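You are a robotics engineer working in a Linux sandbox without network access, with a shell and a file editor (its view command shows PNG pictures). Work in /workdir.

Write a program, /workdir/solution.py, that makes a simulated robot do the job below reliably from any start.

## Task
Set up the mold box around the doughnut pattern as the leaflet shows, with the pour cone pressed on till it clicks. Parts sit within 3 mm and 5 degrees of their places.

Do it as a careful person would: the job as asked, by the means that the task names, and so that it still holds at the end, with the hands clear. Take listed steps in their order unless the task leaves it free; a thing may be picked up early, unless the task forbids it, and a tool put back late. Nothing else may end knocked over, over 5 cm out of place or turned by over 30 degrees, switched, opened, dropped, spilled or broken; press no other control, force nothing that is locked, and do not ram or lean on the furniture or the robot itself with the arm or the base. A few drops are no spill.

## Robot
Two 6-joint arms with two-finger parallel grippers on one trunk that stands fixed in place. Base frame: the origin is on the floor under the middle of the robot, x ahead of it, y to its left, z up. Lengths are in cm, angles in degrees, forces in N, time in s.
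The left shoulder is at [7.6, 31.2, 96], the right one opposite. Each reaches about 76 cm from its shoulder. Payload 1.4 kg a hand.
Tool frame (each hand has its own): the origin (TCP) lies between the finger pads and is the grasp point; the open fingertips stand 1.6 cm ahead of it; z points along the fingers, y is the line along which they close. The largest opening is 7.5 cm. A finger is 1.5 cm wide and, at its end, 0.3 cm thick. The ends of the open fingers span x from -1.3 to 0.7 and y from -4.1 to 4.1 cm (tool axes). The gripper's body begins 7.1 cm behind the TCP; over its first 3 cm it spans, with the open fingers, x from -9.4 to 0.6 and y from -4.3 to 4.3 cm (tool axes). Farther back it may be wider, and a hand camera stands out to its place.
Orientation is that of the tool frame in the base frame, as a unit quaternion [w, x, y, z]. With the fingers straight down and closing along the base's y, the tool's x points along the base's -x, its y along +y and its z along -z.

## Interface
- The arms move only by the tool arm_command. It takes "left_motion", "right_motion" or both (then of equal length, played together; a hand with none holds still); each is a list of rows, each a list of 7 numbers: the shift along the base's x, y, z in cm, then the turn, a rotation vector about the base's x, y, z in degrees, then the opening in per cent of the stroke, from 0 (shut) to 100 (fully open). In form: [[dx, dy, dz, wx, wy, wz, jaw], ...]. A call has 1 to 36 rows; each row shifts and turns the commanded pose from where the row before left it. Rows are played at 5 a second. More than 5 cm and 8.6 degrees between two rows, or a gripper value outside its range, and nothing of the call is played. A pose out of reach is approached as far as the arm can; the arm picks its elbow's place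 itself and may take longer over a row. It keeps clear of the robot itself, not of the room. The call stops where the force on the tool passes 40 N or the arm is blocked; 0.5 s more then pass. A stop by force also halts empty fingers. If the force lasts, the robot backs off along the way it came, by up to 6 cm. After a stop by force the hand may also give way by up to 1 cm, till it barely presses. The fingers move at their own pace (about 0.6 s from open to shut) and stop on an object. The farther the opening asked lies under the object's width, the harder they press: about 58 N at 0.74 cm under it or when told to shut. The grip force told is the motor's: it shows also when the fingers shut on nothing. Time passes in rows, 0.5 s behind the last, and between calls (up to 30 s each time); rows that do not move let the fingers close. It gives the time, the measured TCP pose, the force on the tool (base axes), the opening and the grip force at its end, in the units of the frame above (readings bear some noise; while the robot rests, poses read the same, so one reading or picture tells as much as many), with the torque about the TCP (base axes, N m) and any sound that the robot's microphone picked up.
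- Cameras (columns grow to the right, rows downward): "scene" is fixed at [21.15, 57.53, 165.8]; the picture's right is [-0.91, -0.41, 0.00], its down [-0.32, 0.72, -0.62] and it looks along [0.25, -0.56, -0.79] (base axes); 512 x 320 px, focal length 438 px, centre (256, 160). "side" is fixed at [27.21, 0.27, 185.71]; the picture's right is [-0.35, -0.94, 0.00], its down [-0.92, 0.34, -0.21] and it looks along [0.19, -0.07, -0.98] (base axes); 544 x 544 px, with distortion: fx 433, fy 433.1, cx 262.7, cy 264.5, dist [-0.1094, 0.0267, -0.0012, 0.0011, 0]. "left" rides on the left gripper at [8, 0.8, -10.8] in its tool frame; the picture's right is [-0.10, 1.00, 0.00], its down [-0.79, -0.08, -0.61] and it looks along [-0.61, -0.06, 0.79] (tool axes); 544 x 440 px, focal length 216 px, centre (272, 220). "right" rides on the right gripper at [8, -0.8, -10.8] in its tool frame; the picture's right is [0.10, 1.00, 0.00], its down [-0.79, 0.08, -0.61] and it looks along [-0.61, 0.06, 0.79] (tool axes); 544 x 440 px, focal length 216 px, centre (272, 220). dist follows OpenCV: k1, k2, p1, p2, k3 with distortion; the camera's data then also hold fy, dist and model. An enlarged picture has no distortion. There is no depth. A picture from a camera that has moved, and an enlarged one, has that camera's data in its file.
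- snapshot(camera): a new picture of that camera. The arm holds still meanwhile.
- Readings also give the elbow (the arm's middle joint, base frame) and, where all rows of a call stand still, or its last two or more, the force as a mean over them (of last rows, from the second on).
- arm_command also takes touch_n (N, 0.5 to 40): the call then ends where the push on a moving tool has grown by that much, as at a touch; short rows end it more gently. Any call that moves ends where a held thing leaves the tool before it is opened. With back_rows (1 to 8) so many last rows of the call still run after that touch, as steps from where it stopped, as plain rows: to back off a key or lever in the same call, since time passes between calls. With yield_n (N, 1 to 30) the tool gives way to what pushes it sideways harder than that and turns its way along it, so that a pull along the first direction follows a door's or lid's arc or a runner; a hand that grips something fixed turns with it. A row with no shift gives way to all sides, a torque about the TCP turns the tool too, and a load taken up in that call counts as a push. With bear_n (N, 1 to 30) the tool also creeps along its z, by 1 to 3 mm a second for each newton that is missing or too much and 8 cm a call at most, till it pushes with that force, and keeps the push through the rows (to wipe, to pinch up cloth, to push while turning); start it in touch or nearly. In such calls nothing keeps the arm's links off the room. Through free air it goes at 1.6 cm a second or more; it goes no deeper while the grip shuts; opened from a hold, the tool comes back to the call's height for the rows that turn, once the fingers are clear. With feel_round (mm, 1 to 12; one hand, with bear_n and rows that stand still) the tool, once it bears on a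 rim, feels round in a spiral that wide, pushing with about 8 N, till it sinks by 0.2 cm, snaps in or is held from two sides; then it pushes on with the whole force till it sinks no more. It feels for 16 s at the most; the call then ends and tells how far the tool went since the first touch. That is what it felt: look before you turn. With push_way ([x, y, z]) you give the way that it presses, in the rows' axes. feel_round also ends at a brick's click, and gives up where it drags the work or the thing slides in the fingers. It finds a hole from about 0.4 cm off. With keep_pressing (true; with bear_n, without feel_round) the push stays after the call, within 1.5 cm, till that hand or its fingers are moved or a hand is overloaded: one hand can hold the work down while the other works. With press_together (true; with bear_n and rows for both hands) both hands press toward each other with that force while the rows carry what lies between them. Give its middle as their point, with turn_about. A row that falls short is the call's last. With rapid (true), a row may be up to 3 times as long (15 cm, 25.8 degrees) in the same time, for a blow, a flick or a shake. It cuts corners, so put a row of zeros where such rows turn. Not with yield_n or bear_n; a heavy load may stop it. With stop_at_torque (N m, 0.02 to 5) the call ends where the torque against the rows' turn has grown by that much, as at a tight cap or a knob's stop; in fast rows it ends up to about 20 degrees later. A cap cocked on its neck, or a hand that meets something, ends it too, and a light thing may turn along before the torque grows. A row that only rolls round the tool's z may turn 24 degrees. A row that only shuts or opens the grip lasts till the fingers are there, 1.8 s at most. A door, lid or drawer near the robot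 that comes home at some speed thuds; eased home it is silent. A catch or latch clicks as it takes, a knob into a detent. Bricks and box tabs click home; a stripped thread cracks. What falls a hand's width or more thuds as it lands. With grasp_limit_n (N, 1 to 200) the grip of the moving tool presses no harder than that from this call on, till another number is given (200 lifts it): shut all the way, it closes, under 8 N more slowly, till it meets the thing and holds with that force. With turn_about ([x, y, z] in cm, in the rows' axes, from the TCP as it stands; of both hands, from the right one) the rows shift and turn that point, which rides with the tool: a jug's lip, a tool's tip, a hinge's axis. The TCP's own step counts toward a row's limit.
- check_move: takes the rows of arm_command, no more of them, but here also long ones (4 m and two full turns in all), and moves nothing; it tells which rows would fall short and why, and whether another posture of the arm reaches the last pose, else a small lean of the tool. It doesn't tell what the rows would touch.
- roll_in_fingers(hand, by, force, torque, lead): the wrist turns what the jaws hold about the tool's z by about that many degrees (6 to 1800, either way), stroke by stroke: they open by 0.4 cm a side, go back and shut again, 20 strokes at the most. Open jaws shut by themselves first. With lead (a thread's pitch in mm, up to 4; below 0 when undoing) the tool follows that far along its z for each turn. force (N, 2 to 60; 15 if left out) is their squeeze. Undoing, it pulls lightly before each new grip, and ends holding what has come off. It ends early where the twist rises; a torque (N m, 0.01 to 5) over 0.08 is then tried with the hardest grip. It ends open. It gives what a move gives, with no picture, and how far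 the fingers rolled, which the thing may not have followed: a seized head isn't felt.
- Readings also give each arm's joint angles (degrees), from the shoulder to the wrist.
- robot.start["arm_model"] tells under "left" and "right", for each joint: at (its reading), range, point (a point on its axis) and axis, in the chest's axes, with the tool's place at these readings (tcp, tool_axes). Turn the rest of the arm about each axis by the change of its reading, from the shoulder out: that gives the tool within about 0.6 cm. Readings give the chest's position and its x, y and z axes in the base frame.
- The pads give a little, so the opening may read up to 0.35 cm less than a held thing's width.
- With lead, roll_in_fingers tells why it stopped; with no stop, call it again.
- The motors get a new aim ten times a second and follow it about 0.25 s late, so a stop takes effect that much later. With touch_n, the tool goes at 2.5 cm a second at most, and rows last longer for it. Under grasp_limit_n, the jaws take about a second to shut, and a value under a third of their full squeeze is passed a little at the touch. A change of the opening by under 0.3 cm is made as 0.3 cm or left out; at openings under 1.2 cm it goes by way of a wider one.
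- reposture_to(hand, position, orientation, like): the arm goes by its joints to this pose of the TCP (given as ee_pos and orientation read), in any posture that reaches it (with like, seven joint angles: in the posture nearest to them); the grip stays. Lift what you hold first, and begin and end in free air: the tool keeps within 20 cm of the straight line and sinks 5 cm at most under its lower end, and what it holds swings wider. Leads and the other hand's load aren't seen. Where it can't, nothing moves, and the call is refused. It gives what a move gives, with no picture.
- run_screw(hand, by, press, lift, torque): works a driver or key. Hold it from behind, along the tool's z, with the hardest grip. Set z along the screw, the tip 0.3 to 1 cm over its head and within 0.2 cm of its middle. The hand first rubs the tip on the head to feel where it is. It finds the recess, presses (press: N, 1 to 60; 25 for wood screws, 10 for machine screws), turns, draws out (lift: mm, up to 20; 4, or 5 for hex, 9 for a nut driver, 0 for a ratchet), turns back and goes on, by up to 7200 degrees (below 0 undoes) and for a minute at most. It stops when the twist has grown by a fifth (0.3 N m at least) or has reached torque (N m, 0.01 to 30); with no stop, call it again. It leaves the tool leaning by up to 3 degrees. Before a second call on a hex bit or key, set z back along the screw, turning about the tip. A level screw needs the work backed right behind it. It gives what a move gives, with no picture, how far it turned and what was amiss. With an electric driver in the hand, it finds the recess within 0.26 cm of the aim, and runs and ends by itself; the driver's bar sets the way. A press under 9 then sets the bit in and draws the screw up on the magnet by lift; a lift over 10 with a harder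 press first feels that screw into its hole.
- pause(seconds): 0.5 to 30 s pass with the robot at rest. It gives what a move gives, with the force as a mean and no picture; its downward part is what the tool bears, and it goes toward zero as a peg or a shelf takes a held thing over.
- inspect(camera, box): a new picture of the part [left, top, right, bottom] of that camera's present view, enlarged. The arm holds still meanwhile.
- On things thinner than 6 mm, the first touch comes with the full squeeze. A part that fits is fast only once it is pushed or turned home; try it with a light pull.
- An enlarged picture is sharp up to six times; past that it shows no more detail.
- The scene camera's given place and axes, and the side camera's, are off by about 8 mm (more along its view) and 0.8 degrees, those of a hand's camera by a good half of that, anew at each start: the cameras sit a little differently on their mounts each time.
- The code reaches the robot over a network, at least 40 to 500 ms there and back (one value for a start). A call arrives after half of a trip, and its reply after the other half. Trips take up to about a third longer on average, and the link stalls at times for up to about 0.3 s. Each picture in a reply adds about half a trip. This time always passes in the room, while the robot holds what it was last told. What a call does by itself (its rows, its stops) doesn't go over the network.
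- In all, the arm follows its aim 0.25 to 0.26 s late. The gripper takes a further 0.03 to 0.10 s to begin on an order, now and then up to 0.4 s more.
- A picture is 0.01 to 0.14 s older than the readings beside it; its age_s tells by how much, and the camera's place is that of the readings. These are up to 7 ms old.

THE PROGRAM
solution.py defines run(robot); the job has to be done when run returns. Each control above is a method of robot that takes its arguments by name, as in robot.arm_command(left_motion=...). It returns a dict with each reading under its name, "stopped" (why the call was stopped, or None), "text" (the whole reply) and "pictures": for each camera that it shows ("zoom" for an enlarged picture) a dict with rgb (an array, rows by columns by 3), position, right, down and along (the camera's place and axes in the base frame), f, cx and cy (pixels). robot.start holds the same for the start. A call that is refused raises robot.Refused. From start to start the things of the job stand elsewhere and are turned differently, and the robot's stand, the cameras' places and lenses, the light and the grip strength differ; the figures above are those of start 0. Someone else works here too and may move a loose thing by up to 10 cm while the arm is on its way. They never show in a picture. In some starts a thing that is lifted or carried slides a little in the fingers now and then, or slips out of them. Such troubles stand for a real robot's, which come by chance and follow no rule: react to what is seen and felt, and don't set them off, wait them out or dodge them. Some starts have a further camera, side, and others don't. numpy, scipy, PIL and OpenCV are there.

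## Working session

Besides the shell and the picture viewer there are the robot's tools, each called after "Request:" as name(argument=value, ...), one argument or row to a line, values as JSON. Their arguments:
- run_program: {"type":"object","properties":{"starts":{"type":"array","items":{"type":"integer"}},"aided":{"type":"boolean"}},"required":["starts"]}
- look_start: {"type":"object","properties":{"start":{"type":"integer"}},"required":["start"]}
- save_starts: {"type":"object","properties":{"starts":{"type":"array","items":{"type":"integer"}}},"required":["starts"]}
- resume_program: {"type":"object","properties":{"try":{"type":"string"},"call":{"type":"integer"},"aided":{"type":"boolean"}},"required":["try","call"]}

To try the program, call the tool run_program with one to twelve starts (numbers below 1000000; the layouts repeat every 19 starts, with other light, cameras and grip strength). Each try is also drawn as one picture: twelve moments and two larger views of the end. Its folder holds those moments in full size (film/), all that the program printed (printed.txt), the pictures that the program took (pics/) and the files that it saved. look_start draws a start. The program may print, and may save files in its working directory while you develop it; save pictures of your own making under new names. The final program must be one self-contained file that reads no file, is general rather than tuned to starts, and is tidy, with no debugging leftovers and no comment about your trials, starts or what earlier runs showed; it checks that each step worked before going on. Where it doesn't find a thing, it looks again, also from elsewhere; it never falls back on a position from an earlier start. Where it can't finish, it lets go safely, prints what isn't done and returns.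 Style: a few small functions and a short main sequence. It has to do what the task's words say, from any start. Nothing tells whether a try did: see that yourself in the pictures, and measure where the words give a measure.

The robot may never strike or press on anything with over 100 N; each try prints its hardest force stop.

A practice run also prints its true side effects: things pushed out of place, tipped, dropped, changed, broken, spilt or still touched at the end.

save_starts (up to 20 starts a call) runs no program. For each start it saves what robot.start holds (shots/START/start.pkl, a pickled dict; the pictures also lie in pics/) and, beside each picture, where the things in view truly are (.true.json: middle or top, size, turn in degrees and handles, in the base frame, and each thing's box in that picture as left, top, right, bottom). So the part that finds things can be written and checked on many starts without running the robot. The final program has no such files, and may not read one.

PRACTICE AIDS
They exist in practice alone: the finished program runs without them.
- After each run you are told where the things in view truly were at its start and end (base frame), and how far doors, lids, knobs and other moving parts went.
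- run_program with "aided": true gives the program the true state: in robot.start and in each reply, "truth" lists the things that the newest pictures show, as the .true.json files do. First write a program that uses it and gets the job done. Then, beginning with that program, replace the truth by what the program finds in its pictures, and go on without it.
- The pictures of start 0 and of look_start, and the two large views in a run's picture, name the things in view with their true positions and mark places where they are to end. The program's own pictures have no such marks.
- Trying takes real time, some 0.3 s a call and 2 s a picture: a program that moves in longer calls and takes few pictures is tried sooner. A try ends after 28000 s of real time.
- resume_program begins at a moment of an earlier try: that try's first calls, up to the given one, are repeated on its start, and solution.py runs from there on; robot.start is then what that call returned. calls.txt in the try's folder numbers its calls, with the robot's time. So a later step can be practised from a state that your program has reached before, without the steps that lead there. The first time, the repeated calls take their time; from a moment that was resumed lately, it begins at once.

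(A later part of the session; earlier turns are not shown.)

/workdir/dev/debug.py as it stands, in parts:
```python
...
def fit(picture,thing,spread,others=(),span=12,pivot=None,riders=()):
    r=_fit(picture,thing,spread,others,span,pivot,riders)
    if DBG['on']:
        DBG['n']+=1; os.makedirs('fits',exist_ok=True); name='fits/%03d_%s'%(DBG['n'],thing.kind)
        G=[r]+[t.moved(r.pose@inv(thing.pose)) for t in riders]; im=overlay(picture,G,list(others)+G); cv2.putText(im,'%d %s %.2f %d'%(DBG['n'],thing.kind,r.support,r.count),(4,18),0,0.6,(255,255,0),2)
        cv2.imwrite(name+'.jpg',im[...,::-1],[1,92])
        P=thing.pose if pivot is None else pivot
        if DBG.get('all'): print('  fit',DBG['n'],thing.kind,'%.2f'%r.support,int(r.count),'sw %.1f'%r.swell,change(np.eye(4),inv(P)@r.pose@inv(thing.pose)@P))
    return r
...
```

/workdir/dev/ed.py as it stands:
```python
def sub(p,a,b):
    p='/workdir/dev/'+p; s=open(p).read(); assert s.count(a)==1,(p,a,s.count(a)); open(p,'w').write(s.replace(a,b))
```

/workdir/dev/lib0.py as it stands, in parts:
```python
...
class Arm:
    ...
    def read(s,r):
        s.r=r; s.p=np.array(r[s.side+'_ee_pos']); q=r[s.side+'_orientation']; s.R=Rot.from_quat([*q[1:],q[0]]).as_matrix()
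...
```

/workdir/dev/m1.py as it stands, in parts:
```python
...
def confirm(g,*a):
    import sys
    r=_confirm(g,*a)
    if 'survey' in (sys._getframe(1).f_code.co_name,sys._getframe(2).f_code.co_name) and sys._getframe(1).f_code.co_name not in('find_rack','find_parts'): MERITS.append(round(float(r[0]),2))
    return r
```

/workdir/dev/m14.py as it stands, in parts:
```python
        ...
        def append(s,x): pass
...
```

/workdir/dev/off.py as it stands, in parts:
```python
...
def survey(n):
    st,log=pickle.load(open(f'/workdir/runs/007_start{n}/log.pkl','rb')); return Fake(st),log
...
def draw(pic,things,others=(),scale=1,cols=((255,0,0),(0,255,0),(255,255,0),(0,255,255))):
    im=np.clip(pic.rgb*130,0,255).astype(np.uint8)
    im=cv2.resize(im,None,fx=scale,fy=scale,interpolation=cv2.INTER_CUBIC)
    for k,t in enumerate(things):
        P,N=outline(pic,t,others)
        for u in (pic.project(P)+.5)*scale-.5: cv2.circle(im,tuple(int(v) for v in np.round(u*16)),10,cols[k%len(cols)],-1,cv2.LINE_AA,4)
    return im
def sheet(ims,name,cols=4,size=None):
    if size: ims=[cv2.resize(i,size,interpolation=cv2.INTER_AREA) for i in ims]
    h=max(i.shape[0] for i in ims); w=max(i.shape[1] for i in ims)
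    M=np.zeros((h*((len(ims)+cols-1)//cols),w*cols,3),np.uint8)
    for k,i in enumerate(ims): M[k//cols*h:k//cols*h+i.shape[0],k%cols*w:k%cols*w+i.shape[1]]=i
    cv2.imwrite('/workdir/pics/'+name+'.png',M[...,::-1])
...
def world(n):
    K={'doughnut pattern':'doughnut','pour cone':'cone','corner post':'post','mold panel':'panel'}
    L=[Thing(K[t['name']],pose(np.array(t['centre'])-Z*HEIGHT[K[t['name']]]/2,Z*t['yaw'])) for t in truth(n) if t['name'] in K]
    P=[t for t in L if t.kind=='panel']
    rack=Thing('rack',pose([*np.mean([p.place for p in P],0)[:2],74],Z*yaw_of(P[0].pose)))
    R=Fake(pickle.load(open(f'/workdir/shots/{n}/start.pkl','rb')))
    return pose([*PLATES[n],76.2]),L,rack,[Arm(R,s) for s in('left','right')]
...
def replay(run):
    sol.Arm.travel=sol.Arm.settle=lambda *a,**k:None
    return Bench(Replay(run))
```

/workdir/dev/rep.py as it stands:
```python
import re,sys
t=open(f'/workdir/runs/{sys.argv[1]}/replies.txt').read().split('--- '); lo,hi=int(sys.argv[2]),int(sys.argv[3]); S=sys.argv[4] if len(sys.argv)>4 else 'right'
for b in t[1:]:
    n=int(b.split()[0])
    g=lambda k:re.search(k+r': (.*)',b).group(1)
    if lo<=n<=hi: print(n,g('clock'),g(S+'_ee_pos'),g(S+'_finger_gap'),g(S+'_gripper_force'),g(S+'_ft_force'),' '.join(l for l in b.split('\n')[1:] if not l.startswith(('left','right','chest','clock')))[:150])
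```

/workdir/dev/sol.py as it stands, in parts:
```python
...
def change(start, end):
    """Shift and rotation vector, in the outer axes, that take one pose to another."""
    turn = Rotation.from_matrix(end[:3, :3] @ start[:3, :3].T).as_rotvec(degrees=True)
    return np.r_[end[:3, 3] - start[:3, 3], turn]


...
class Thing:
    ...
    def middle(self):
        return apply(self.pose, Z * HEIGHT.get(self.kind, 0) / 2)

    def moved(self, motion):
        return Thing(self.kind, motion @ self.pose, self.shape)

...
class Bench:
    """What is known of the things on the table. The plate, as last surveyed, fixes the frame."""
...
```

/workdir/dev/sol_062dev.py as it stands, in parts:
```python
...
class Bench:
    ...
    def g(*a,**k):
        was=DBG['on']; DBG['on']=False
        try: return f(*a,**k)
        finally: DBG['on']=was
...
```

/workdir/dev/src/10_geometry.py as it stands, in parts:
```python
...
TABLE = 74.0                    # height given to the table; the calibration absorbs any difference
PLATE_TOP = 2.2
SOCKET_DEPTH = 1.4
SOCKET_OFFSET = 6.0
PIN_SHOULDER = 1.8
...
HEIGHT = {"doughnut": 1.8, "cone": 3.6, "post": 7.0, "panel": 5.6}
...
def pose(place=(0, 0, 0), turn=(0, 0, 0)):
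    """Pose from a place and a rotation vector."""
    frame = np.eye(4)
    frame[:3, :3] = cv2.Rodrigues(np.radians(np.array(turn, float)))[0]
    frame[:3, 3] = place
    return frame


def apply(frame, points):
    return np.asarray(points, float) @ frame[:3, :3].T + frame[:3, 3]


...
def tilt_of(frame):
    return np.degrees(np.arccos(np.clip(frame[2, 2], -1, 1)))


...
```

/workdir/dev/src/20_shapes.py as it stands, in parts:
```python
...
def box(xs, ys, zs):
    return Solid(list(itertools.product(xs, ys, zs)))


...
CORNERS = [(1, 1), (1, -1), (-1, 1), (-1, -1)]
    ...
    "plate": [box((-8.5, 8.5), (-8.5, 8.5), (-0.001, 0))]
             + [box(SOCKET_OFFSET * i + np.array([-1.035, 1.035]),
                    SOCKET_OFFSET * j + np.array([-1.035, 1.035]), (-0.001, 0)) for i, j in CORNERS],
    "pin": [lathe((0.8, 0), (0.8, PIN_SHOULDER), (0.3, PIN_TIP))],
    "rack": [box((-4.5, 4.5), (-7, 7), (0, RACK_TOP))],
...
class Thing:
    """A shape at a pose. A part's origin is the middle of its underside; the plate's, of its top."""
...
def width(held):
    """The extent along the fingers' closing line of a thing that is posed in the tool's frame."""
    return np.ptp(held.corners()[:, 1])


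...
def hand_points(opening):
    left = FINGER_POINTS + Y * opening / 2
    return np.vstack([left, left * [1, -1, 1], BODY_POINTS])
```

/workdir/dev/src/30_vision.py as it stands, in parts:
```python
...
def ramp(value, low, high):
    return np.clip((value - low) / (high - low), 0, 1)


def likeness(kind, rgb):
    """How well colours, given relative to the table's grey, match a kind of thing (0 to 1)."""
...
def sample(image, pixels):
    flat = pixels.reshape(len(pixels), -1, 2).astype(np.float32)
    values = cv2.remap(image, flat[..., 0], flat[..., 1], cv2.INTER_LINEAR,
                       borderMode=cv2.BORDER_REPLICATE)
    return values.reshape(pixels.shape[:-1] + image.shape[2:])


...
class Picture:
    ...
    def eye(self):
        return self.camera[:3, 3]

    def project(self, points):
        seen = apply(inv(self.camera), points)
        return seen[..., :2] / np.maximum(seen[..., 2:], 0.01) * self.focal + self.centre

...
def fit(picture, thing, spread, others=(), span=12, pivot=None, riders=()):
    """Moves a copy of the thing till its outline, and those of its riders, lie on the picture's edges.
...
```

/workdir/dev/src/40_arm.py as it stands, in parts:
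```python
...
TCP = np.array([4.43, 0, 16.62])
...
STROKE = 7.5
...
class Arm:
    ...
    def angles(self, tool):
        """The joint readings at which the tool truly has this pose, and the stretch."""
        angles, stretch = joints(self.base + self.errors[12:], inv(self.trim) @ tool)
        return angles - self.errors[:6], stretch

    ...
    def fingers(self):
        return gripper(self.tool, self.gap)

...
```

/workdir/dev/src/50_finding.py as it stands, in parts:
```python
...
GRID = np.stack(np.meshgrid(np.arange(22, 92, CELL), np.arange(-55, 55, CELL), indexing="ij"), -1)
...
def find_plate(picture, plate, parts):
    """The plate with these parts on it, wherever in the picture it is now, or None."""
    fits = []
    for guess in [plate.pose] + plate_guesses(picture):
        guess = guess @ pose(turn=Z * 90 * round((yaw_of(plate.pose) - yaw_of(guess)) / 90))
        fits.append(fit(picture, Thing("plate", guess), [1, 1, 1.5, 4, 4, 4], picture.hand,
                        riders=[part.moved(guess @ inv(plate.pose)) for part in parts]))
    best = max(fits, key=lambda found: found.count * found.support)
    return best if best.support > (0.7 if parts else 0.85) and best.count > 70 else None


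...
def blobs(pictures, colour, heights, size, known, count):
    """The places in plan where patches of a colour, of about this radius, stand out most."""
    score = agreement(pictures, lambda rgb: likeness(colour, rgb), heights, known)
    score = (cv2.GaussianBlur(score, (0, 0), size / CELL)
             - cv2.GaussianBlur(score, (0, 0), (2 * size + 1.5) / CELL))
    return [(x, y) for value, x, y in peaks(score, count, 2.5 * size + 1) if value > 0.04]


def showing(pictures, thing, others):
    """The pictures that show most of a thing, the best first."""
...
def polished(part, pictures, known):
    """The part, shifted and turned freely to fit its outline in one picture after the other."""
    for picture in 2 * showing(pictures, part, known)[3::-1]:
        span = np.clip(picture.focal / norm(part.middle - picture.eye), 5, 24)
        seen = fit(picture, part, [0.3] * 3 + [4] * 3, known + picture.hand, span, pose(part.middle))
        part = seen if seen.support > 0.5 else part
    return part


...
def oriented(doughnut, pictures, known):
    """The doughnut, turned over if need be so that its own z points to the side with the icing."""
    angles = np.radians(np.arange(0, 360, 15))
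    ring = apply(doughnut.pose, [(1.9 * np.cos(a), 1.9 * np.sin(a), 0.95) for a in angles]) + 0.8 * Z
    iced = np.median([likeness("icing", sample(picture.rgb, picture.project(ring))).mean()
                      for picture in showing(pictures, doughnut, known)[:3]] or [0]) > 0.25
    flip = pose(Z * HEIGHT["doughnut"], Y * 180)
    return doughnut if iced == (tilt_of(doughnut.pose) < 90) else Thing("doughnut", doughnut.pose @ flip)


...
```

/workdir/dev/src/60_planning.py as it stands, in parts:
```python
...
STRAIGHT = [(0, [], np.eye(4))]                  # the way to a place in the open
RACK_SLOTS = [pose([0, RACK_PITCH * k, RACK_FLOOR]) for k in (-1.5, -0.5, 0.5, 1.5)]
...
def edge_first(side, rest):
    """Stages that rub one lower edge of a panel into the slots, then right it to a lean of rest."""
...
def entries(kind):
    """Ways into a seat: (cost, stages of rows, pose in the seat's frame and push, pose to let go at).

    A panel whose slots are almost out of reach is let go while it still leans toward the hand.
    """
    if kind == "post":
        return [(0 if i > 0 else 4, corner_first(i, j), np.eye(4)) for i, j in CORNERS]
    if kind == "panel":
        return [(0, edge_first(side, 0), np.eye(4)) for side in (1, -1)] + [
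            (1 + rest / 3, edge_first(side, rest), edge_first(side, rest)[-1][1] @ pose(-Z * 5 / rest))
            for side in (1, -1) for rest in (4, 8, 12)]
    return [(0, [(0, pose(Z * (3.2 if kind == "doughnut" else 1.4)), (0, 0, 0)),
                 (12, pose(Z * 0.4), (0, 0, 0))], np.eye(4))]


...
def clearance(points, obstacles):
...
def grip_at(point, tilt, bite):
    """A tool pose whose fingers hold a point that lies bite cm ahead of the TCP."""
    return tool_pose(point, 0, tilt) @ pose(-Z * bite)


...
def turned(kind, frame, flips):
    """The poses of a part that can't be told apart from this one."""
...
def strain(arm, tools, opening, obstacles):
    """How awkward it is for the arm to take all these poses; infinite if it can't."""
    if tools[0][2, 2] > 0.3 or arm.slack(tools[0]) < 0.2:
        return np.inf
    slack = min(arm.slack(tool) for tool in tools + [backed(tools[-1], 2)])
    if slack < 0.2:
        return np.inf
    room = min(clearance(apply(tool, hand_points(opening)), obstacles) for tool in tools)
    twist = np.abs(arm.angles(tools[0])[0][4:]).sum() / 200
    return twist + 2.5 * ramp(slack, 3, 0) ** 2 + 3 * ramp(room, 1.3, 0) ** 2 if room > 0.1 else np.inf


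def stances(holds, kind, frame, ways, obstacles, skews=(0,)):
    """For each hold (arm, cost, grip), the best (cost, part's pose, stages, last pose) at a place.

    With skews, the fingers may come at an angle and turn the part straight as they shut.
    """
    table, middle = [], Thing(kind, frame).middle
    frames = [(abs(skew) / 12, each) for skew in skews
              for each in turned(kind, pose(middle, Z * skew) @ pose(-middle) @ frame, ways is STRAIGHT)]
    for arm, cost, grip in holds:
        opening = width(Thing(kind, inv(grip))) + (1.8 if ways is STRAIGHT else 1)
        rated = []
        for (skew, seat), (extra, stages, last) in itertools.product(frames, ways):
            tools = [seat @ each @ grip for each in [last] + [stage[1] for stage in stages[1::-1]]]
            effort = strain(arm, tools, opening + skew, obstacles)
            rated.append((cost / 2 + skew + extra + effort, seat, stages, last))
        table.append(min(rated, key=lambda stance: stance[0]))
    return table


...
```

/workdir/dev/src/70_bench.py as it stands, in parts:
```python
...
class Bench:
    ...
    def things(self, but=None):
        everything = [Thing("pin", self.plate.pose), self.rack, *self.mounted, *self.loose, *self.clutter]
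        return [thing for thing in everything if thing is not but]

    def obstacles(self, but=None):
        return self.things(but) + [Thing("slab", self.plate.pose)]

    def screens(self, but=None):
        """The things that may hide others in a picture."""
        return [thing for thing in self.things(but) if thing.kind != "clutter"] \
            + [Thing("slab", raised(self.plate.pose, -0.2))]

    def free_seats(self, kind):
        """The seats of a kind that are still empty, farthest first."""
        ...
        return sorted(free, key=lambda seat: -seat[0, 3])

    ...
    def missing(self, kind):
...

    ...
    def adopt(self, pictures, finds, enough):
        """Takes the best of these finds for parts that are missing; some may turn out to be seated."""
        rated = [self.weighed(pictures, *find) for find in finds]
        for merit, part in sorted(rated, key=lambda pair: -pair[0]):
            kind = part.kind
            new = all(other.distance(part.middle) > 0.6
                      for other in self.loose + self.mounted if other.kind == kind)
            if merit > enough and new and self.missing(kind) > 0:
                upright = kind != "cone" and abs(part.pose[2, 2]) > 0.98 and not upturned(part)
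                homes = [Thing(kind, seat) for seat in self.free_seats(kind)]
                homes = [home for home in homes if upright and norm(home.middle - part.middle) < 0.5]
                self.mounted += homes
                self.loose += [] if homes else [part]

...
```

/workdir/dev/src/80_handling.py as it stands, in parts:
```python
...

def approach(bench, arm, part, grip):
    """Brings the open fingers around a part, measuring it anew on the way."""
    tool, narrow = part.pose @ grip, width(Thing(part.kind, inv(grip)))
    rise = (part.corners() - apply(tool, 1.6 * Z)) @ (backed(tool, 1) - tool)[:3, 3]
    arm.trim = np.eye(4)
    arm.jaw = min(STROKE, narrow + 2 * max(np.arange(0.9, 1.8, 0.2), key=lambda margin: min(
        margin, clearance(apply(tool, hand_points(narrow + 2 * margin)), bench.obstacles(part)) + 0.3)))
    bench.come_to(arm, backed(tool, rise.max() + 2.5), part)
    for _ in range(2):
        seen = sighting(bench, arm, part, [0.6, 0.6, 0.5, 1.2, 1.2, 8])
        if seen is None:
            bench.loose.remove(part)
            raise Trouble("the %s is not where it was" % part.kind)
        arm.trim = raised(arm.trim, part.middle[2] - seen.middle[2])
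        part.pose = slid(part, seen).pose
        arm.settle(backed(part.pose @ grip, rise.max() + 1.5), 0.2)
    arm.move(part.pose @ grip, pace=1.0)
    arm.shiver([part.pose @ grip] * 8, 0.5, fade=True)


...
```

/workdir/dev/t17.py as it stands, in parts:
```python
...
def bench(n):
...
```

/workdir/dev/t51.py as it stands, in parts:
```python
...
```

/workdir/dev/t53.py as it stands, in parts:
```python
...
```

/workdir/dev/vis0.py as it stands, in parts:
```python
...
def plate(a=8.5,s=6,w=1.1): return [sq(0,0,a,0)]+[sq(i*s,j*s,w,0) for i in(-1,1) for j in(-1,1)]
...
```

```bash
cd /workdir/dev; grep -v '^    align' /workdir/runs/067_start116/log.txt | cut -c1-200 | head -50; python3 rep.py 067_start116 459 476 left | cut -c1-200; python3 t51.py 067_start116
```

```text
  letgo z 75.81
  merits [0.89]
survey 3 7 []
#566 panel l0.3 t25 a0 h-31>-3 [54. 13.]>[48. -1.]
  seen (array([-0.15, -0.71,  0.1 ]), '0.90')
  seen (array([0.06, 0.01, 0.06]), '0.88')
  entered [-0.26  0.13  4.81] True
  letgo z 76.38
  seated (array([0.01, 0.01, 0.03]), '0.77')
#605 panel r0.4 t25 a0 h59>-3 [ 32. -13.]>[ 47. -13.]
  seen (array([0.21, 0.32, 0.03]), '0.92')
  seen (array([ 0.04,  0.04, -0.02]), '0.90')
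  entered [-0.4  -0.2   4.64] True
  letgo z 76.24
  seated (array([-0.  , -0.04,  0.  ]), '0.78')
#642 panel l0.5 t25 a0 h-31>-93 [58. 19.]>[41. -7.]
  seen (array([-0.26, -0.53,  0.01]), '0.89')
  seen (array([-0.04,  0.15,  0.05]), '0.91')
  entered [0.66 0.64 5.76] False
  entered [-0.   -0.18  4.84] True
  letgo z 76.68
  seated (array([ 0.02, -0.06,  0.09]), '0.95')
  merits [0.94, 0.94, 0.98, 0.78]
survey 0 10 []
460 1165.3 [41.74, 2.09, 85.72] 0.41 59.1 [-3.4, 1.2, -1.0] 
461 1170.8 [32.84, -13.44, 81.07] 0.41 59.0 [-3.9, 3.3, -0.4] 
462 1174.2 [33.6, -13.48, 80.94] 0.41 59.1 [1.6, -3.1, 0.0] 
463 1175.2 [33.29, -13.19, 79.72] 0.41 58.8 [1.1, -3.1, -1.2] 
464 1178.6 [33.23, -13.32, 79.74] 0.41 59.4 [2.1, -2.0, -0.5] 
465 1182.0 [33.62, -13.31, 79.88] 0.41 59.1 [-2.5, 3.9, -0.3] 
466 1185.3 [33.61, -13.19, 79.63] 0.41 58.8 [1.1, -0.7, 1.7] 
469 1190.0 [33.4, -13.32, 79.71] 0.41 58.9 [-3.1, 3.1, 0.2] 
470 1193.4 [33.38, -13.27, 79.7] 0.41 59.1 [3.1, -3.0, 5.3] 
471 1196.8 [33.26, -13.46, 79.69] 0.41 58.9 [0.5, -0.7, 7.1] 
472 1199.2 [33.18, -13.46, 79.39] 0.41 58.8 [-2.7, 3.9, 14.1] 
473 1201.2 [33.13, -13.58, 79.6] 0.41 59.0 [3.0, -2.6, 6.6] 
474 1202.4 [33.08, -13.47, 79.42] 1.91 0.0 [-1.1, 1.3, 0.9] 
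475 1203.9 [33.03, -13.35, 83.15] 1.91 0.0 [4.6, -5.2, -0.4] 
476 1211.7 [29.86, 38.76, 101.79] 1.91 0.0 [2.2, 1.1, 0.8] 
067_start116 halts [] 0
   left [ 0.  -0.   0.1 -0.2 -0.3 -0.2] [-0.   0.  -0.   0.   0.   0.1] [ 0.  -0.  -0.   0.   0.   0.1] [-0.   0.   0.1  0.   0.   0.1]
   right [ 0.   0.   0.  -0.   0.1  0. ] [ 0.  0. -0. -0. -0.  0.] [-0.1 -0.  -0.  -0.1 -0.   0. ] [ 0.   0.  -0.  -0.1 -0.1  0.1]
```

```bash
cd /workdir/dev; cat src/*.py > sol.py; awk 'length>104 {print FILENAME": "FNR": "length}' src/*.py; awk 'length>100' sol.py | wc -l; python3 -m pyflakes sol.py 2>&1 | head; python3 -m pycodestyle --max-line-length=110 sol.py 2>&1 | head; python3 - <<'E'
import re,ast
s=open('sol.py').read(); t=ast.parse(s)
names=set()
for n in ast.walk(t):
    if isinstance(n,(ast.FunctionDef,ast.ClassDef)): names.add(n.name)
    if isinstance(n,ast.Name) and isinstance(n.ctx,ast.Store): names.add(n.id)
    if isinstance(n,ast.Attribute) and isinstance(n.ctx,ast.Store): names.add(n.attr)
    if isinstance(n,ast.arg): names.add(n.arg)
for k in sorted(names):
    if len(re.findall(r'\b'+k+r'\b',s))<2: print('once',k)
print(sorted(((n.end_lineno-n.lineno+1,n.name) for n in ast.walk(t) if isinstance(n,ast.FunctionDef)),reverse=True)[:10])
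for m in re.finditer(r'\n*# -{20,}.*\n+',s): print(repr(m.group(0))[:8],repr(m.group(0))[-40:])
print(len(re.findall(r'\n{4,}',s)))
E
grep -n 'swell\|\.count\b' sol.py
```

```text
src/40_arm.py: 56: 105
src/50_finding.py: 204: 105
src/60_planning.py: 90: 107
src/60_planning.py: 136: 105
src/70_bench.py: 35: 106
src/70_bench.py: 163: 106
src/70_bench.py: 168: 106
src/80_handling.py: 6: 105
src/80_handling.py: 63: 106
41
python3.13: No module named pyflakes
python3.13: No module named pycodestyle
once run
[(35, 'fit'), (27, 'survey'), (27, 'grips'), (26, 'plate_guesses'), (24, 'hunt'), (23, 'send'), (22, 'choose'), (21, 'outline'), (19, 'travel'), (19, 'solid_outline')]
'\n\n\n# ------------ poses (4 x 4 matrices)\n\n'
'\n\n\n# --- shapes (lists of convex solids)\n\n'
'\n\n\n# ------ pictures and outline fitting\n\n'
'\n\n\n# ------------------------------ arms\n\n'
'\n\n# - -------------------- finding things\n\n'
'\n\n\n# --------------- ways into the seats\n\n'
'\n\n\n# ------------------- planning grasps\n\n'
'\n\n\n# ------------------------- the bench\n\n'
'\n\n\n# --------- choosing and taking parts\n\n'
'\n\n\n# --------------------- setting parts\n\n'
'\n\n\n# --------------------------- the job\n\n'
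0
397:    The outline may also swell or shrink a little, as blur and glare make it do.
426:    result.support, result.count, result.swell = found.mean(), found.sum(), here[6]
746:    best = max(fits, key=lambda found: found.count * found.support)
747:    return best if best.support > (0.7 if parts else 0.85) and best.count > 70 else None
1276:        if seen.support > (0.7 if riders else 0.8) and seen.count > 50:
```

```bash
cd /workdir/dev; cp -r src src_ctx10; awk 'length>100 {print FILENAME":"FNR": "$0}' src/*.py | cut -c5-
```

```text
20_shapes.py:39:                     SOCKET_OFFSET * j + np.array([-1.035, 1.035]), (-0.001, 0)) for i, j in CORNERS],
20_shapes.py:52:     """A shape at a pose. A part's origin is the middle of its underside; the plate's, of its top."""
30_vision.py:174:     """Moves a copy of the thing till its outline, and those of its riders, lie on the picture's edges.
40_arm.py:9: TRUNK_FRONT = 9.3                                # how far ahead of the shoulders the hands must stay
40_arm.py:56:         self.held = None                     # the part in the fingers, with its pose in the tool's frame
40_arm.py:100:         """The command that brings the tool to a pose, where its load pushes with the given force."""
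40_arm.py:217:         """Measures where the TCP lies before the camera, which is not quite where it is said to be."""
40_arm.py:228:         """Fits joint offsets, camera mount and base shift to the plate's and the fingertips' looks."""
50_finding.py:19:     return sample(image, picture.project(np.dstack([GRID, np.full(GRID.shape[:2], TABLE + height)])))
50_finding.py:123:                      [doubt, doubt, 0.2, 0.5, 0.5, 8], known + picture.hand, span, pose(guess.middle))
50_finding.py:134:     """An image that is positive where a new part of a kind shows, and negative where none can be."""
50_finding.py:135:     lit = ramp(picture.rgb[..., 0], 0.7, 0.95) if kind == "doughnut" else 1      # its shadow is tinged
50_finding.py:179:         seen = fit(picture, part, [0.3] * 3 + [4] * 3, known + picture.hand, span, pose(part.middle))
50_finding.py:200:     ring = apply(doughnut.pose, [(1.9 * np.cos(a), 1.9 * np.sin(a), 0.95) for a in angles]) + 0.8 * Z
50_finding.py:204:     return doughnut if iced == (tilt_of(doughnut.pose) < 90) else Thing("doughnut", doughnut.pose @ flip)
60_planning.py:48:     """Ways into a seat: (cost, stages of rows, pose in the seat's frame and push, pose to let go at).
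60_planning.py:56:             (1 + rest / 3, edge_first(side, rest), edge_first(side, rest)[-1][1] @ pose(-Z * 5 / rest))
60_planning.py:82:     Those with an added cost are for a part that lies on its side. Rough ones only serve to shift it.
60_planning.py:90:         ways += [(1, grip_at(Z * height, tilt, 1.0)) for tilt in range(55, 75, 5) for height in (5.2, 5.8)]
60_planning.py:126:     return twist + 2.5 * ramp(slack, 3, 0) ** 2 + 3 * ramp(room, 1.3, 0) ** 2 if room > 0.1 else np.inf
60_planning.py:136:               for each in turned(kind, pose(middle, Z * skew) @ pose(-middle) @ frame, ways is STRAIGHT)]
70_bench.py:7: LOOKS = {"post": ("post", (0.5, 3.5, 6.5), 0.4, 0.55),   # colour, the heights at which it shows on a
70_bench.py:28:         self.loose = [Thing("panel", self.rack.pose @ slot) for slot in RACK_SLOTS]   # parts to be set
70_bench.py:35:         everything = [Thing("pin", self.plate.pose), self.rack, *self.mounted, *self.loose, *self.clutter]
70_bench.py:65:         """Brings the hand to a pose. Where things stand close by, it first comes to rest above them."""
70_bench.py:113:         """Looks the table over with both hands: which parts are still to be set, and where they are."""
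70_bench.py:163:         rated = [confirm(Thing(kind, pose([x, y, TABLE])), pictures, self.screens(), 0.5 + size / 4, yaws)
70_bench.py:168:         """What may be parts of a kind that have fallen, or are in or on their seats, as (merit, part)."""
70_bench.py:190:         """Takes the best of these finds for parts that are missing; some may turn out to be seated."""
70_bench.py:199:                 homes = [home for home in homes if upright and norm(home.middle - part.middle) < 0.5]
70_bench.py:204:         """Finds the parts of a kind that are not accounted for. A fallen cone may pass for standing."""
70_bench.py:205:         standing = self.standing(pictures, kind) if kind != "panel" and self.missing(kind) > 0 else []
70_bench.py:221:         """How the camera's believed pose must move for the plate and its parts to fit the picture."""
80_handling.py:5: STARTED = {"doughnut": (0.55, 0.55, 1.6), "cone": (0.5, 0.5, 0.75),      # offsets from the seat of a
80_handling.py:6:            "post": (0.5, 0.5, 0.9), "panel": (0.8, 0.5, 5.2)}            # part that has found its way in
80_handling.py:9: RESTS = {"doughnut": [(0 * Y, [0])],             # ways to rest on the table: a turn, and yaws for it
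80_handling.py:14:            for angle in (0, 90, 180, 270) for y in (-3, 0, 3)]       # the doughnut, beside the plate
80_handling.py:63:     """Poses in which a part can be left in the rack or on bare table, or from which it is tipped over."""
80_handling.py:111:         margin, clearance(apply(tool, hand_points(narrow + 2 * margin)), bench.obstacles(part)) + 0.3)))
80_handling.py:212:     """Draws the doughnut on edge over the plate's rim, which swings it icing up between the fingers."""
80_handling.py:236:     """Takes the held part from the last stage of its entry on down; tells whether it has got there."""
```

```bash
cd /workdir/dev; python3 - <<'E'
from ed import sub
F='src/20_shapes.py'
sub(F,'''             + [box(SOCKET_OFFSET * i + np.array([-1.035, 1.035]),
                    SOCKET_OFFSET * j + np.array([-1.035, 1.035]), (-0.001, 0)) for i, j in CORNERS],
''','''             + [box(SOCKET_OFFSET * i + SOCKET, SOCKET_OFFSET * j + SOCKET, (-0.001, 0))
                for i, j in CORNERS],
''')
sub('src/10_geometry.py','''SOCKET_DEPTH = 1.4
''','''SOCKET = np.array([-1.035, 1.035])
SOCKET_DEPTH = 1.4
''')
sub(F,'''A shape at a pose. A part's origin is the middle of its underside; the plate's, of its top.''','''A shape at a pose. A part's origin is the middle of its underside; the plate's is on top.''')
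F='src/30_vision.py'
sub(F,'''Moves a copy of the thing till its outline, and those of its riders, lie on the picture's edges.''','''Moves a copy of the thing till its outline, and its riders', lie on the picture's edges.''')
sub(F,'''result.support, result.count, result.swell = found.mean(), found.sum(), here[6]''','''result.support, result.count = found.mean(), found.sum()''')
F='src/40_arm.py'
sub(F,'''# how far ahead of the shoulders the hands must stay''','''# how far ahead of the shoulders the hands stay''')
sub(F,'''# the part in the fingers, with its pose in the tool's frame''','''# the part in the fingers, posed in the tool's frame''')
sub(F,'''The command that brings the tool to a pose, where its load pushes with the given force.''','''The command that brings the tool to a pose, where its load pushes with this force.''')
sub(F,'''Measures where the TCP lies before the camera, which is not quite where it is said to be.''','''Measures where the TCP truly lies before the camera.''')
sub(F,'''Fits joint offsets, camera mount and base shift to the plate's and the fingertips' looks.''','''Fits joint offsets, camera mount and base shift to the looks at plate and fingertips.''')
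F='src/50_finding.py'
sub(F,'''    return sample(image, picture.project(np.dstack([GRID, np.full(GRID.shape[:2], TABLE + height)])))
''','''    level = np.dstack([GRID, np.full(GRID.shape[:2], TABLE + height)])
    return sample(image, picture.project(level))
''')
sub(F,'''    fits = []
    for picture in showing(pictures, guess, known)[:4]:
''','''    fits, spread = [], [doubt, doubt, 0.2, 0.5, 0.5, 8]
    for picture in showing(pictures, guess, known)[:4]:
''')
sub(F,'''                     [doubt, doubt, 0.2, 0.5, 0.5, 8], known + picture.hand, span, pose(guess.middle))
                 for yaw in yaws]
''','''                     spread, known + picture.hand, span, pose(guess.middle)) for yaw in yaws]
''')
sub(F,'''An image that is positive where a new part of a kind shows, and negative where none can be.''','''An image that is positive where a new part of a kind shows, negative where none can be.''')
sub(F,'''if kind == "doughnut" else 1      # its shadow is tinged''','''if kind == "doughnut" else 1    # its shadow is pink''')
sub(F,'''    for picture in 2 * showing(pictures, part, known)[3::-1]:
''','''    spread = [0.3] * 3 + [4] * 3
    for picture in 2 * showing(pictures, part, known)[3::-1]:
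''')
sub(F,'''fit(picture, part, [0.3] * 3 + [4] * 3, known''','''fit(picture, part, spread, known''')
sub(F,'''    ring = apply(doughnut.pose, [(1.9 * np.cos(a), 1.9 * np.sin(a), 0.95) for a in angles]) + 0.8 * Z
    iced = np.median([likeness("icing", sample(picture.rgb, picture.project(ring))).mean()
''','''    ring = apply(doughnut.pose, [(1.9 * np.cos(a), 1.9 * np.sin(a), 0.95) for a in angles])
    iced = np.median([likeness("icing", sample(picture.rgb, picture.project(ring + 0.8 * Z))).mean()
''')
sub(F,'''    flip = pose(Z * HEIGHT["doughnut"], Y * 180)
    return doughnut if iced == (tilt_of(doughnut.pose) < 90) else Thing("doughnut", doughnut.pose @ flip)
''','''    flipped = Thing("doughnut", doughnut.pose @ pose(Z * HEIGHT["doughnut"], Y * 180))
    return doughnut if iced == (tilt_of(doughnut.pose) < 90) else flipped
''')
F='src/60_planning.py'
sub(F,'''Ways into a seat: (cost, stages of rows, pose in the seat's frame and push, pose to let go at).
''','''Ways into a seat, in its frame: (cost, stages of rows, pose and push, pose to let go at).
''')
sub(F,'''        return [(0, edge_first(side, 0), np.eye(4)) for side in (1, -1)] + [
            (1 + rest / 3, edge_first(side, rest), edge_first(side, rest)[-1][1] @ pose(-Z * 5 / rest))
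            for side in (1, -1) for rest in (4, 8, 12)]
''','''        leaning = [(rest, edge_first(side, rest)) for side in (1, -1) for rest in (4, 8, 12)]
        return [(0, edge_first(side, 0), np.eye(4)) for side in (1, -1)] + [
            (1 + rest / 3, stages, stages[-1][1] @ pose(-Z * 5 / rest)) for rest, stages in leaning]
''')
sub(F,'''Those with an added cost are for a part that lies on its side. Rough ones only serve to shift it.''','''The costlier ones are for a part that lies on its side. Rough ones only serve to shift it.''')
sub(F,'''        ways += [(1, grip_at(Z * height, tilt, 1.0)) for tilt in range(55, 75, 5) for height in (5.2, 5.8)]
''','''        ways += [(1, grip_at(Z * height, tilt, 1.0)) for tilt in range(55, 75, 5)
                 for height in (5.2, 5.8)]
''')
sub(F,'''    twist = np.abs(arm.angles(tools[0])[0][4:]).sum() / 200
    return twist + 2.5 * ramp(slack, 3, 0) ** 2 + 3 * ramp(room, 1.3, 0) ** 2 if room > 0.1 else np.inf
''','''    if room <= 0.1:
        return np.inf
    twist = np.abs(arm.angles(tools[0])[0][4:]).sum() / 200
    return twist + 2.5 * ramp(slack, 3, 0) ** 2 + 3 * ramp(room, 1.3, 0) ** 2
''')
sub(F,'''    table, middle = [], Thing(kind, frame).middle
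    frames = [(abs(skew) / 12, each) for skew in skews
              for each in turned(kind, pose(middle, Z * skew) @ pose(-middle) @ frame, ways is STRAIGHT)]
    for arm, cost, grip in holds:
        opening = width(Thing(kind, inv(grip))) + (1.8 if ways is STRAIGHT else 1)
''','''    table, middle, free = [], Thing(kind, frame).middle, ways is STRAIGHT
    frames = [(abs(skew) / 12, each) for skew in skews
              for each in turned(kind, pose(middle, Z * skew) @ pose(-middle) @ frame, flips=free)]
    for arm, cost, grip in holds:
        opening = width(Thing(kind, inv(grip))) + (1.8 if free else 1)
''')
F='src/70_bench.py'
sub(F,'''LOOKS = {"post": ("post", (0.5, 3.5, 6.5), 0.4, 0.55),   # colour, the heights at which it shows on a
         "cone": ("cone", (2, 3.4), 0.7, 0.77),          # standing part, radius, and the merit that
         "doughnut": ("icing", (1.4,), 1.5, 0.55),       # sets the part apart from other things
''','''LOOKS = {"post": ("post", (0.5, 3.5, 6.5), 0.4, 0.55),   # colour, the heights at which it shows on
         "cone": ("cone", (2, 3.4), 0.7, 0.77),          # a standing part, radius, and the merit
         "doughnut": ("icing", (1.4,), 1.5, 0.55),       # that sets the part apart from others
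''')
sub(F,'''for slot in RACK_SLOTS]   # parts to be set''','''for slot in RACK_SLOTS]  # yet to be set''')
sub(F,'''        everything = [Thing("pin", self.plate.pose), self.rack, *self.mounted, *self.loose, *self.clutter]
        return [thing for thing in everything if thing is not but]
''','''        fixed = [Thing("pin", self.plate.pose), self.rack, *self.mounted]
        return [thing for thing in fixed + self.loose + self.clutter if thing is not but]
''')
sub(F,'''Brings the hand to a pose. Where things stand close by, it first comes to rest above them.''','''Brings the hand to a pose. Where things stand close by, it first stops above them.''')
sub(F,'''Looks the table over with both hands: which parts are still to be set, and where they are.''','''Looks the table over with both hands: which parts are still to be set, and where.''')
sub(F,'''        rated = [confirm(Thing(kind, pose([x, y, TABLE])), pictures, self.screens(), 0.5 + size / 4, yaws)
                 for x, y in blobs(pictures, colour, heights, size, self.things(), count)]
''','''        guesses = [Thing(kind, pose([x, y, TABLE]))
                   for x, y in blobs(pictures, colour, heights, size, self.things(), count)]
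        rated = [confirm(each, pictures, self.screens(), 0.5 + size / 4, yaws) for each in guesses]
''')
sub(F,'''What may be parts of a kind that have fallen, or are in or on their seats, as (merit, part).''','''What may be parts of a kind that have fallen or are at their seats, as (merit, part).''')
sub(F,'''Takes the best of these finds for parts that are missing; some may turn out to be seated.''','''Takes the best of these finds for the missing parts; some may turn out to be seated.''')
sub(F,'''                homes = [Thing(kind, seat) for seat in self.free_seats(kind)]
                homes = [home for home in homes if upright and norm(home.middle - part.middle) < 0.5]
''','''                homes = [Thing(kind, seat) for seat in self.free_seats(kind) if upright]
                homes = [home for home in homes if norm(home.middle - part.middle) < 0.5]
''')
sub(F,'''        """Finds the parts of a kind that are not accounted for. A fallen cone may pass for standing."""
        standing = self.standing(pictures, kind) if kind != "panel" and self.missing(kind) > 0 else []
        if kind != "cone":
            self.adopt(pictures, standing, 0.75)
''','''        """Finds the parts of a kind that are not accounted for."""
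        standing = self.standing(pictures, kind) if kind != "panel" and self.missing(kind) else []
        if kind != "cone":                       # a fallen cone may pass for a standing one
            self.adopt(pictures, standing, 0.75)
''')
sub(F,'''How the camera's believed pose must move for the plate and its parts to fit the picture.''','''How the camera's believed pose must move for the plate and its parts to fit.''')
F='src/80_handling.py'
sub(F,'''STARTED = {"doughnut": (0.55, 0.55, 1.6), "cone": (0.5, 0.5, 0.75),      # offsets from the seat of a
           "post": (0.5, 0.5, 0.9), "panel": (0.8, 0.5, 5.2)}            # part that has found its way in
''','''STARTED = {"doughnut": (0.55, 0.55, 1.6), "cone": (0.5, 0.5, 0.75),    # how far off its seat a part
           "post": (0.5, 0.5, 0.9), "panel": (0.8, 0.5, 5.2)}          # is once it is on its way in
''')
sub(F,'''# ways to rest on the table: a turn, and yaws for it''','''# ways to rest on the table: a turn and its yaws''')
sub(F,'''for y in (-3, 0, 3)]       # the doughnut, beside the plate''','''for y in (-3, 0, 3)]    # the doughnut, beside the plate''')
sub(F,'''Poses in which a part can be left in the rack or on bare table, or from which it is tipped over.''','''Poses in which a part can be left, in the rack or on bare table, or be tipped over.''')
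sub(F,'''    arm.trim = np.eye(4)
    arm.jaw = min(STROKE, narrow + 2 * max(np.arange(0.9, 1.8, 0.2), key=lambda margin: min(
        margin, clearance(apply(tool, hand_points(narrow + 2 * margin)), bench.obstacles(part)) + 0.3)))
''','''    arm.trim, arm.jaw = np.eye(4), opening_for(tool, narrow, bench.obstacles(part))
''')
sub(F,'''def approach(bench, arm, part, grip):
''','''def opening_for(tool, narrow, obstacles):
    """The opening that leaves the fingers the most room, both to a part so wide and to the rest."""
    def room(margin):
        points = apply(tool, hand_points(narrow + 2 * margin))
        return min(margin, clearance(points, obstacles) + 0.3)

    return min(STROKE, narrow + 2 * max(np.arange(0.9, 1.8, 0.2), key=room))


def approach(bench, arm, part, grip):
''')
sub(F,'''Draws the doughnut on edge over the plate's rim, which swings it icing up between the fingers.''','''Draws the doughnut on edge over the plate's rim, which swings it icing up in the fingers.''')
sub(F,'''Takes the held part from the last stage of its entry on down; tells whether it has got there.''','''Takes the held part on down from the last stage of its entry; tells whether it got home.''')
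s=open('src/40_arm.py').read().rstrip('\n')+'\n\n\n'; open('src/40_arm.py','w').write(s)
E
sed -i "s/'sw %.1f'%r.swell,//" debug.py; awk 'length>100 {print FILENAME":"FNR": "$0}' src/*.py | cut -c5-; ./build.sh debug.py m2.py m1.py; OMP_NUM_THREADS=1 python3 t22.py 062_start112 062_start113 062_start114 062_start115 062_start116 061_start100; OMP_NUM_THREADS=1 python3 t53.py 066_start116:t696 | tail -1
```

```text
062_start112 9 [7, 6] do0.4 po0.1 po0.2 po0.3 po7.0 pa0.2 pa0.3 pa0.2 pa0.3 co0.5 | pan 0.77/0.55 dou 0.84/0.24 con 1.01/0.76 pos 0.47/0.55 52s
062_start113 10 [7, 8] do0.6 po0.1 po0.5 po0.1 po0.2 pa0.2 pa0.2 pa0.2 pa0.2 co0.1 | pan 0.82/0.55 dou 0.88/0.00 con 0.96/0.63 pos 0.87/0.38 34s
062_start114 10 [8, 8] do0.3 po0.3 po0.2 po0.2 po0.2 pa0.3 pa0.2 pa0.2 pa0.2 co0.3 | pan 0.85/0.56 dou 0.95/0.01 con 1.00/0.73 pos 0.87/0.25 37s
062_start115 10 [8, 8] do0.1 po0.1 po0.1 po0.3 po0.4 pa0.1 pa0.1 pa0.1 pa0.1 co0.4 | pan 0.77/0.51 dou 1.00/0.04 con 0.98/0.72 pos 0.86/0.19 33s
062_start116 10 [8, 8] do0.2 po0.2 po0.2 po0.1 po0.1 pa0.3 pa0.4 pa0.3 pa0.4 co0.2 | pan 0.88/0.55 dou 0.97/0.14 con 1.01/0.71 pos 0.90/0.31 34s
061_start100 10 [8, 8] do0.3 po0.1 po0.1 po0.3 po0.2 pa0.1 pa0.1 pa0.1 pa0.1 co0.4 | pan 0.80/0.54 dou 0.98/0.07 con 1.00/0.72 pos 0.90/0.16 38s
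   1.565289575606236 left [ 46.89 -13.64  76.2 ] 0.0 6s
```

```bash
cd /workdir/dev; cat > t55.py <<'E'
import sys
from off import *
_c=sol.confirm; G=[]
def confirm(g,pics,known,*a):
    r=_c(g,pics,known,*a)
    if g.kind=='post' and r[0]>.3: G.append((r,pics,known)); print('   ',g.middle.round(1),round(tilt_of(g.pose)),'%.2f'%r[0])
    return r
sol.confirm=confirm
_l=sol.Bench.locate
def locate(s,pic,*a):
    f=sol.fit; out=[]
    def ff(*a,**k): out.append(f(*a,**k)); return out[-1]
    sol.fit=ff; r=_l(s,pic,*a); sol.fit=f; print('  locate %.2f %d'%(out[0].support,out[0].count),r is not None and change(pic.camera,r@pic.camera).round(1)); return r
sol.Bench.locate=locate
b=replay(sys.argv[1]); b.survey()
for a in b.arms: print(a.tcp_seen,a.errors)
n=int(sys.argv[1].split('start')[1])%19; P,L,rack,_=world(n); M=b.plate.pose@inv(P); T=[t.moved(M) for t in L if t.kind=='post']; print([t.middle.round(1) for t in T])
t=max(T,key=lambda t:min(norm(t.middle-x.middle) for x in b.loose)); pics,known=G[0][1:]; ims=[]
for p in showing(pics,t,known)[:4]:
    r=fit(p,t,[.6,.6,.2,.5,.5,8],known+p.hand,12,pose(t.middle)); im=draw(p,[r,t],known+p.hand,4); u=(p.project(t.middle)*4).astype(int); u=np.clip(u,180,np.array(im.shape[1::-1])-180); im=im[u[1]-180:u[1]+180,u[0]-180:u[0]+180].copy(); cv2.putText(im,'%.2f'%r.support,(5,25),0,.8,(255,255,0),2); ims.append(im); print((r.middle-t.middle).round(1))
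sheet(ims,'a',4)
E
OMP_NUM_THREADS=1 python3 t55.py 062_start112
```

```text
  locate 0.96 193 [-0.1  0.1 -0.1  0.2 -0.1 -0. ]
  locate 0.90 180 [ 0.1  0.2 -0.1  0.1 -0.4  0.1]
  locate 0.96 167 [-0.1 -0.  -0.  -0.3 -0.2 -0.1]
  locate 0.74 81 False
  locate 0.97 125 [ 0.1 -0.  -0.  -0.1 -0.4 -0.1]
  locate 0.86 176 [-0.1  0.1  0.   0.3  0.2 -0.1]
  locate 0.94 262 [-0.1  0.1 -0.  -0.  -0.   0. ]
  locate 0.94 178 [ 0.  -0.1  0.  -0.3  0.2  0. ]
  locate 0.89 144 [-0.   0.1  0.1  0.3  0.1  0.1]
  locate 0.92 104 [-0.1  0.1  0.1  0.6 -0.1  0.2]
  locate 0.96 106 [ 0.   0.1  0.1  0.6 -0.3 -0.2]
  locate 0.93 107 [ 0.1 -0.   0.   0.3 -0.2 -0.3]
  locate 0.76 70 False
  locate 0.70 76 False
    [66.   4.  77.5] 0 0.96
    [62.2 19.  77.5] 0 0.94
    [ 42.5 -14.   77.5] 0 0.91
    [ 39.5 -19.8  77.5] 0 0.47
    [64.   4.5 77.5] 0 0.78
    [ 39.4 -19.9  77.5] 0 0.41
    [ 50.5 -57.6  77.6] 123 0.49
    [ 49.9 -49.1  75.4] 92 0.53
    [ 39.4 -19.9  77.5] 0 0.41
    [ 50.4 -57.5  77.8] 58 0.50
    [ 39.7 -19.8  77.5] 0 0.45
    [ 50.5 -57.6  77.6] 123 0.49
    [ 50.  -48.9  75.3] 93 0.55
    [ 39.7 -19.8  77.5] 0 0.43
    [ 50.4 -57.5  77.8] 58 0.50
[-0.05 -0.37 13.82] [ 0.15  0.56 -0.27 -4.1  -0.8   0.41  0.01  0.11 -0.45  0.14 -0.02 -0.   -2.76  1.15  0.71]
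[ 0.38 -0.74 13.66] [ 0.18 -0.86  1.95  0.51 -0.89 -0.12 -0.38  0.37 -0.23 -0.43  0.04  0.05  0.39  1.26  0.19]
[array([66. ,  4. , 77.5]), array([62.3, 19. , 77.5]), array([ 42.6, -14. ,  77.5]), array([ 39.5, -19.9,  77.5])]
[ 0.1  0.2 -0. ]
[0. 0. 0.]
[-0.2  0.1 -0. ]
[0. 0. 0.]
```

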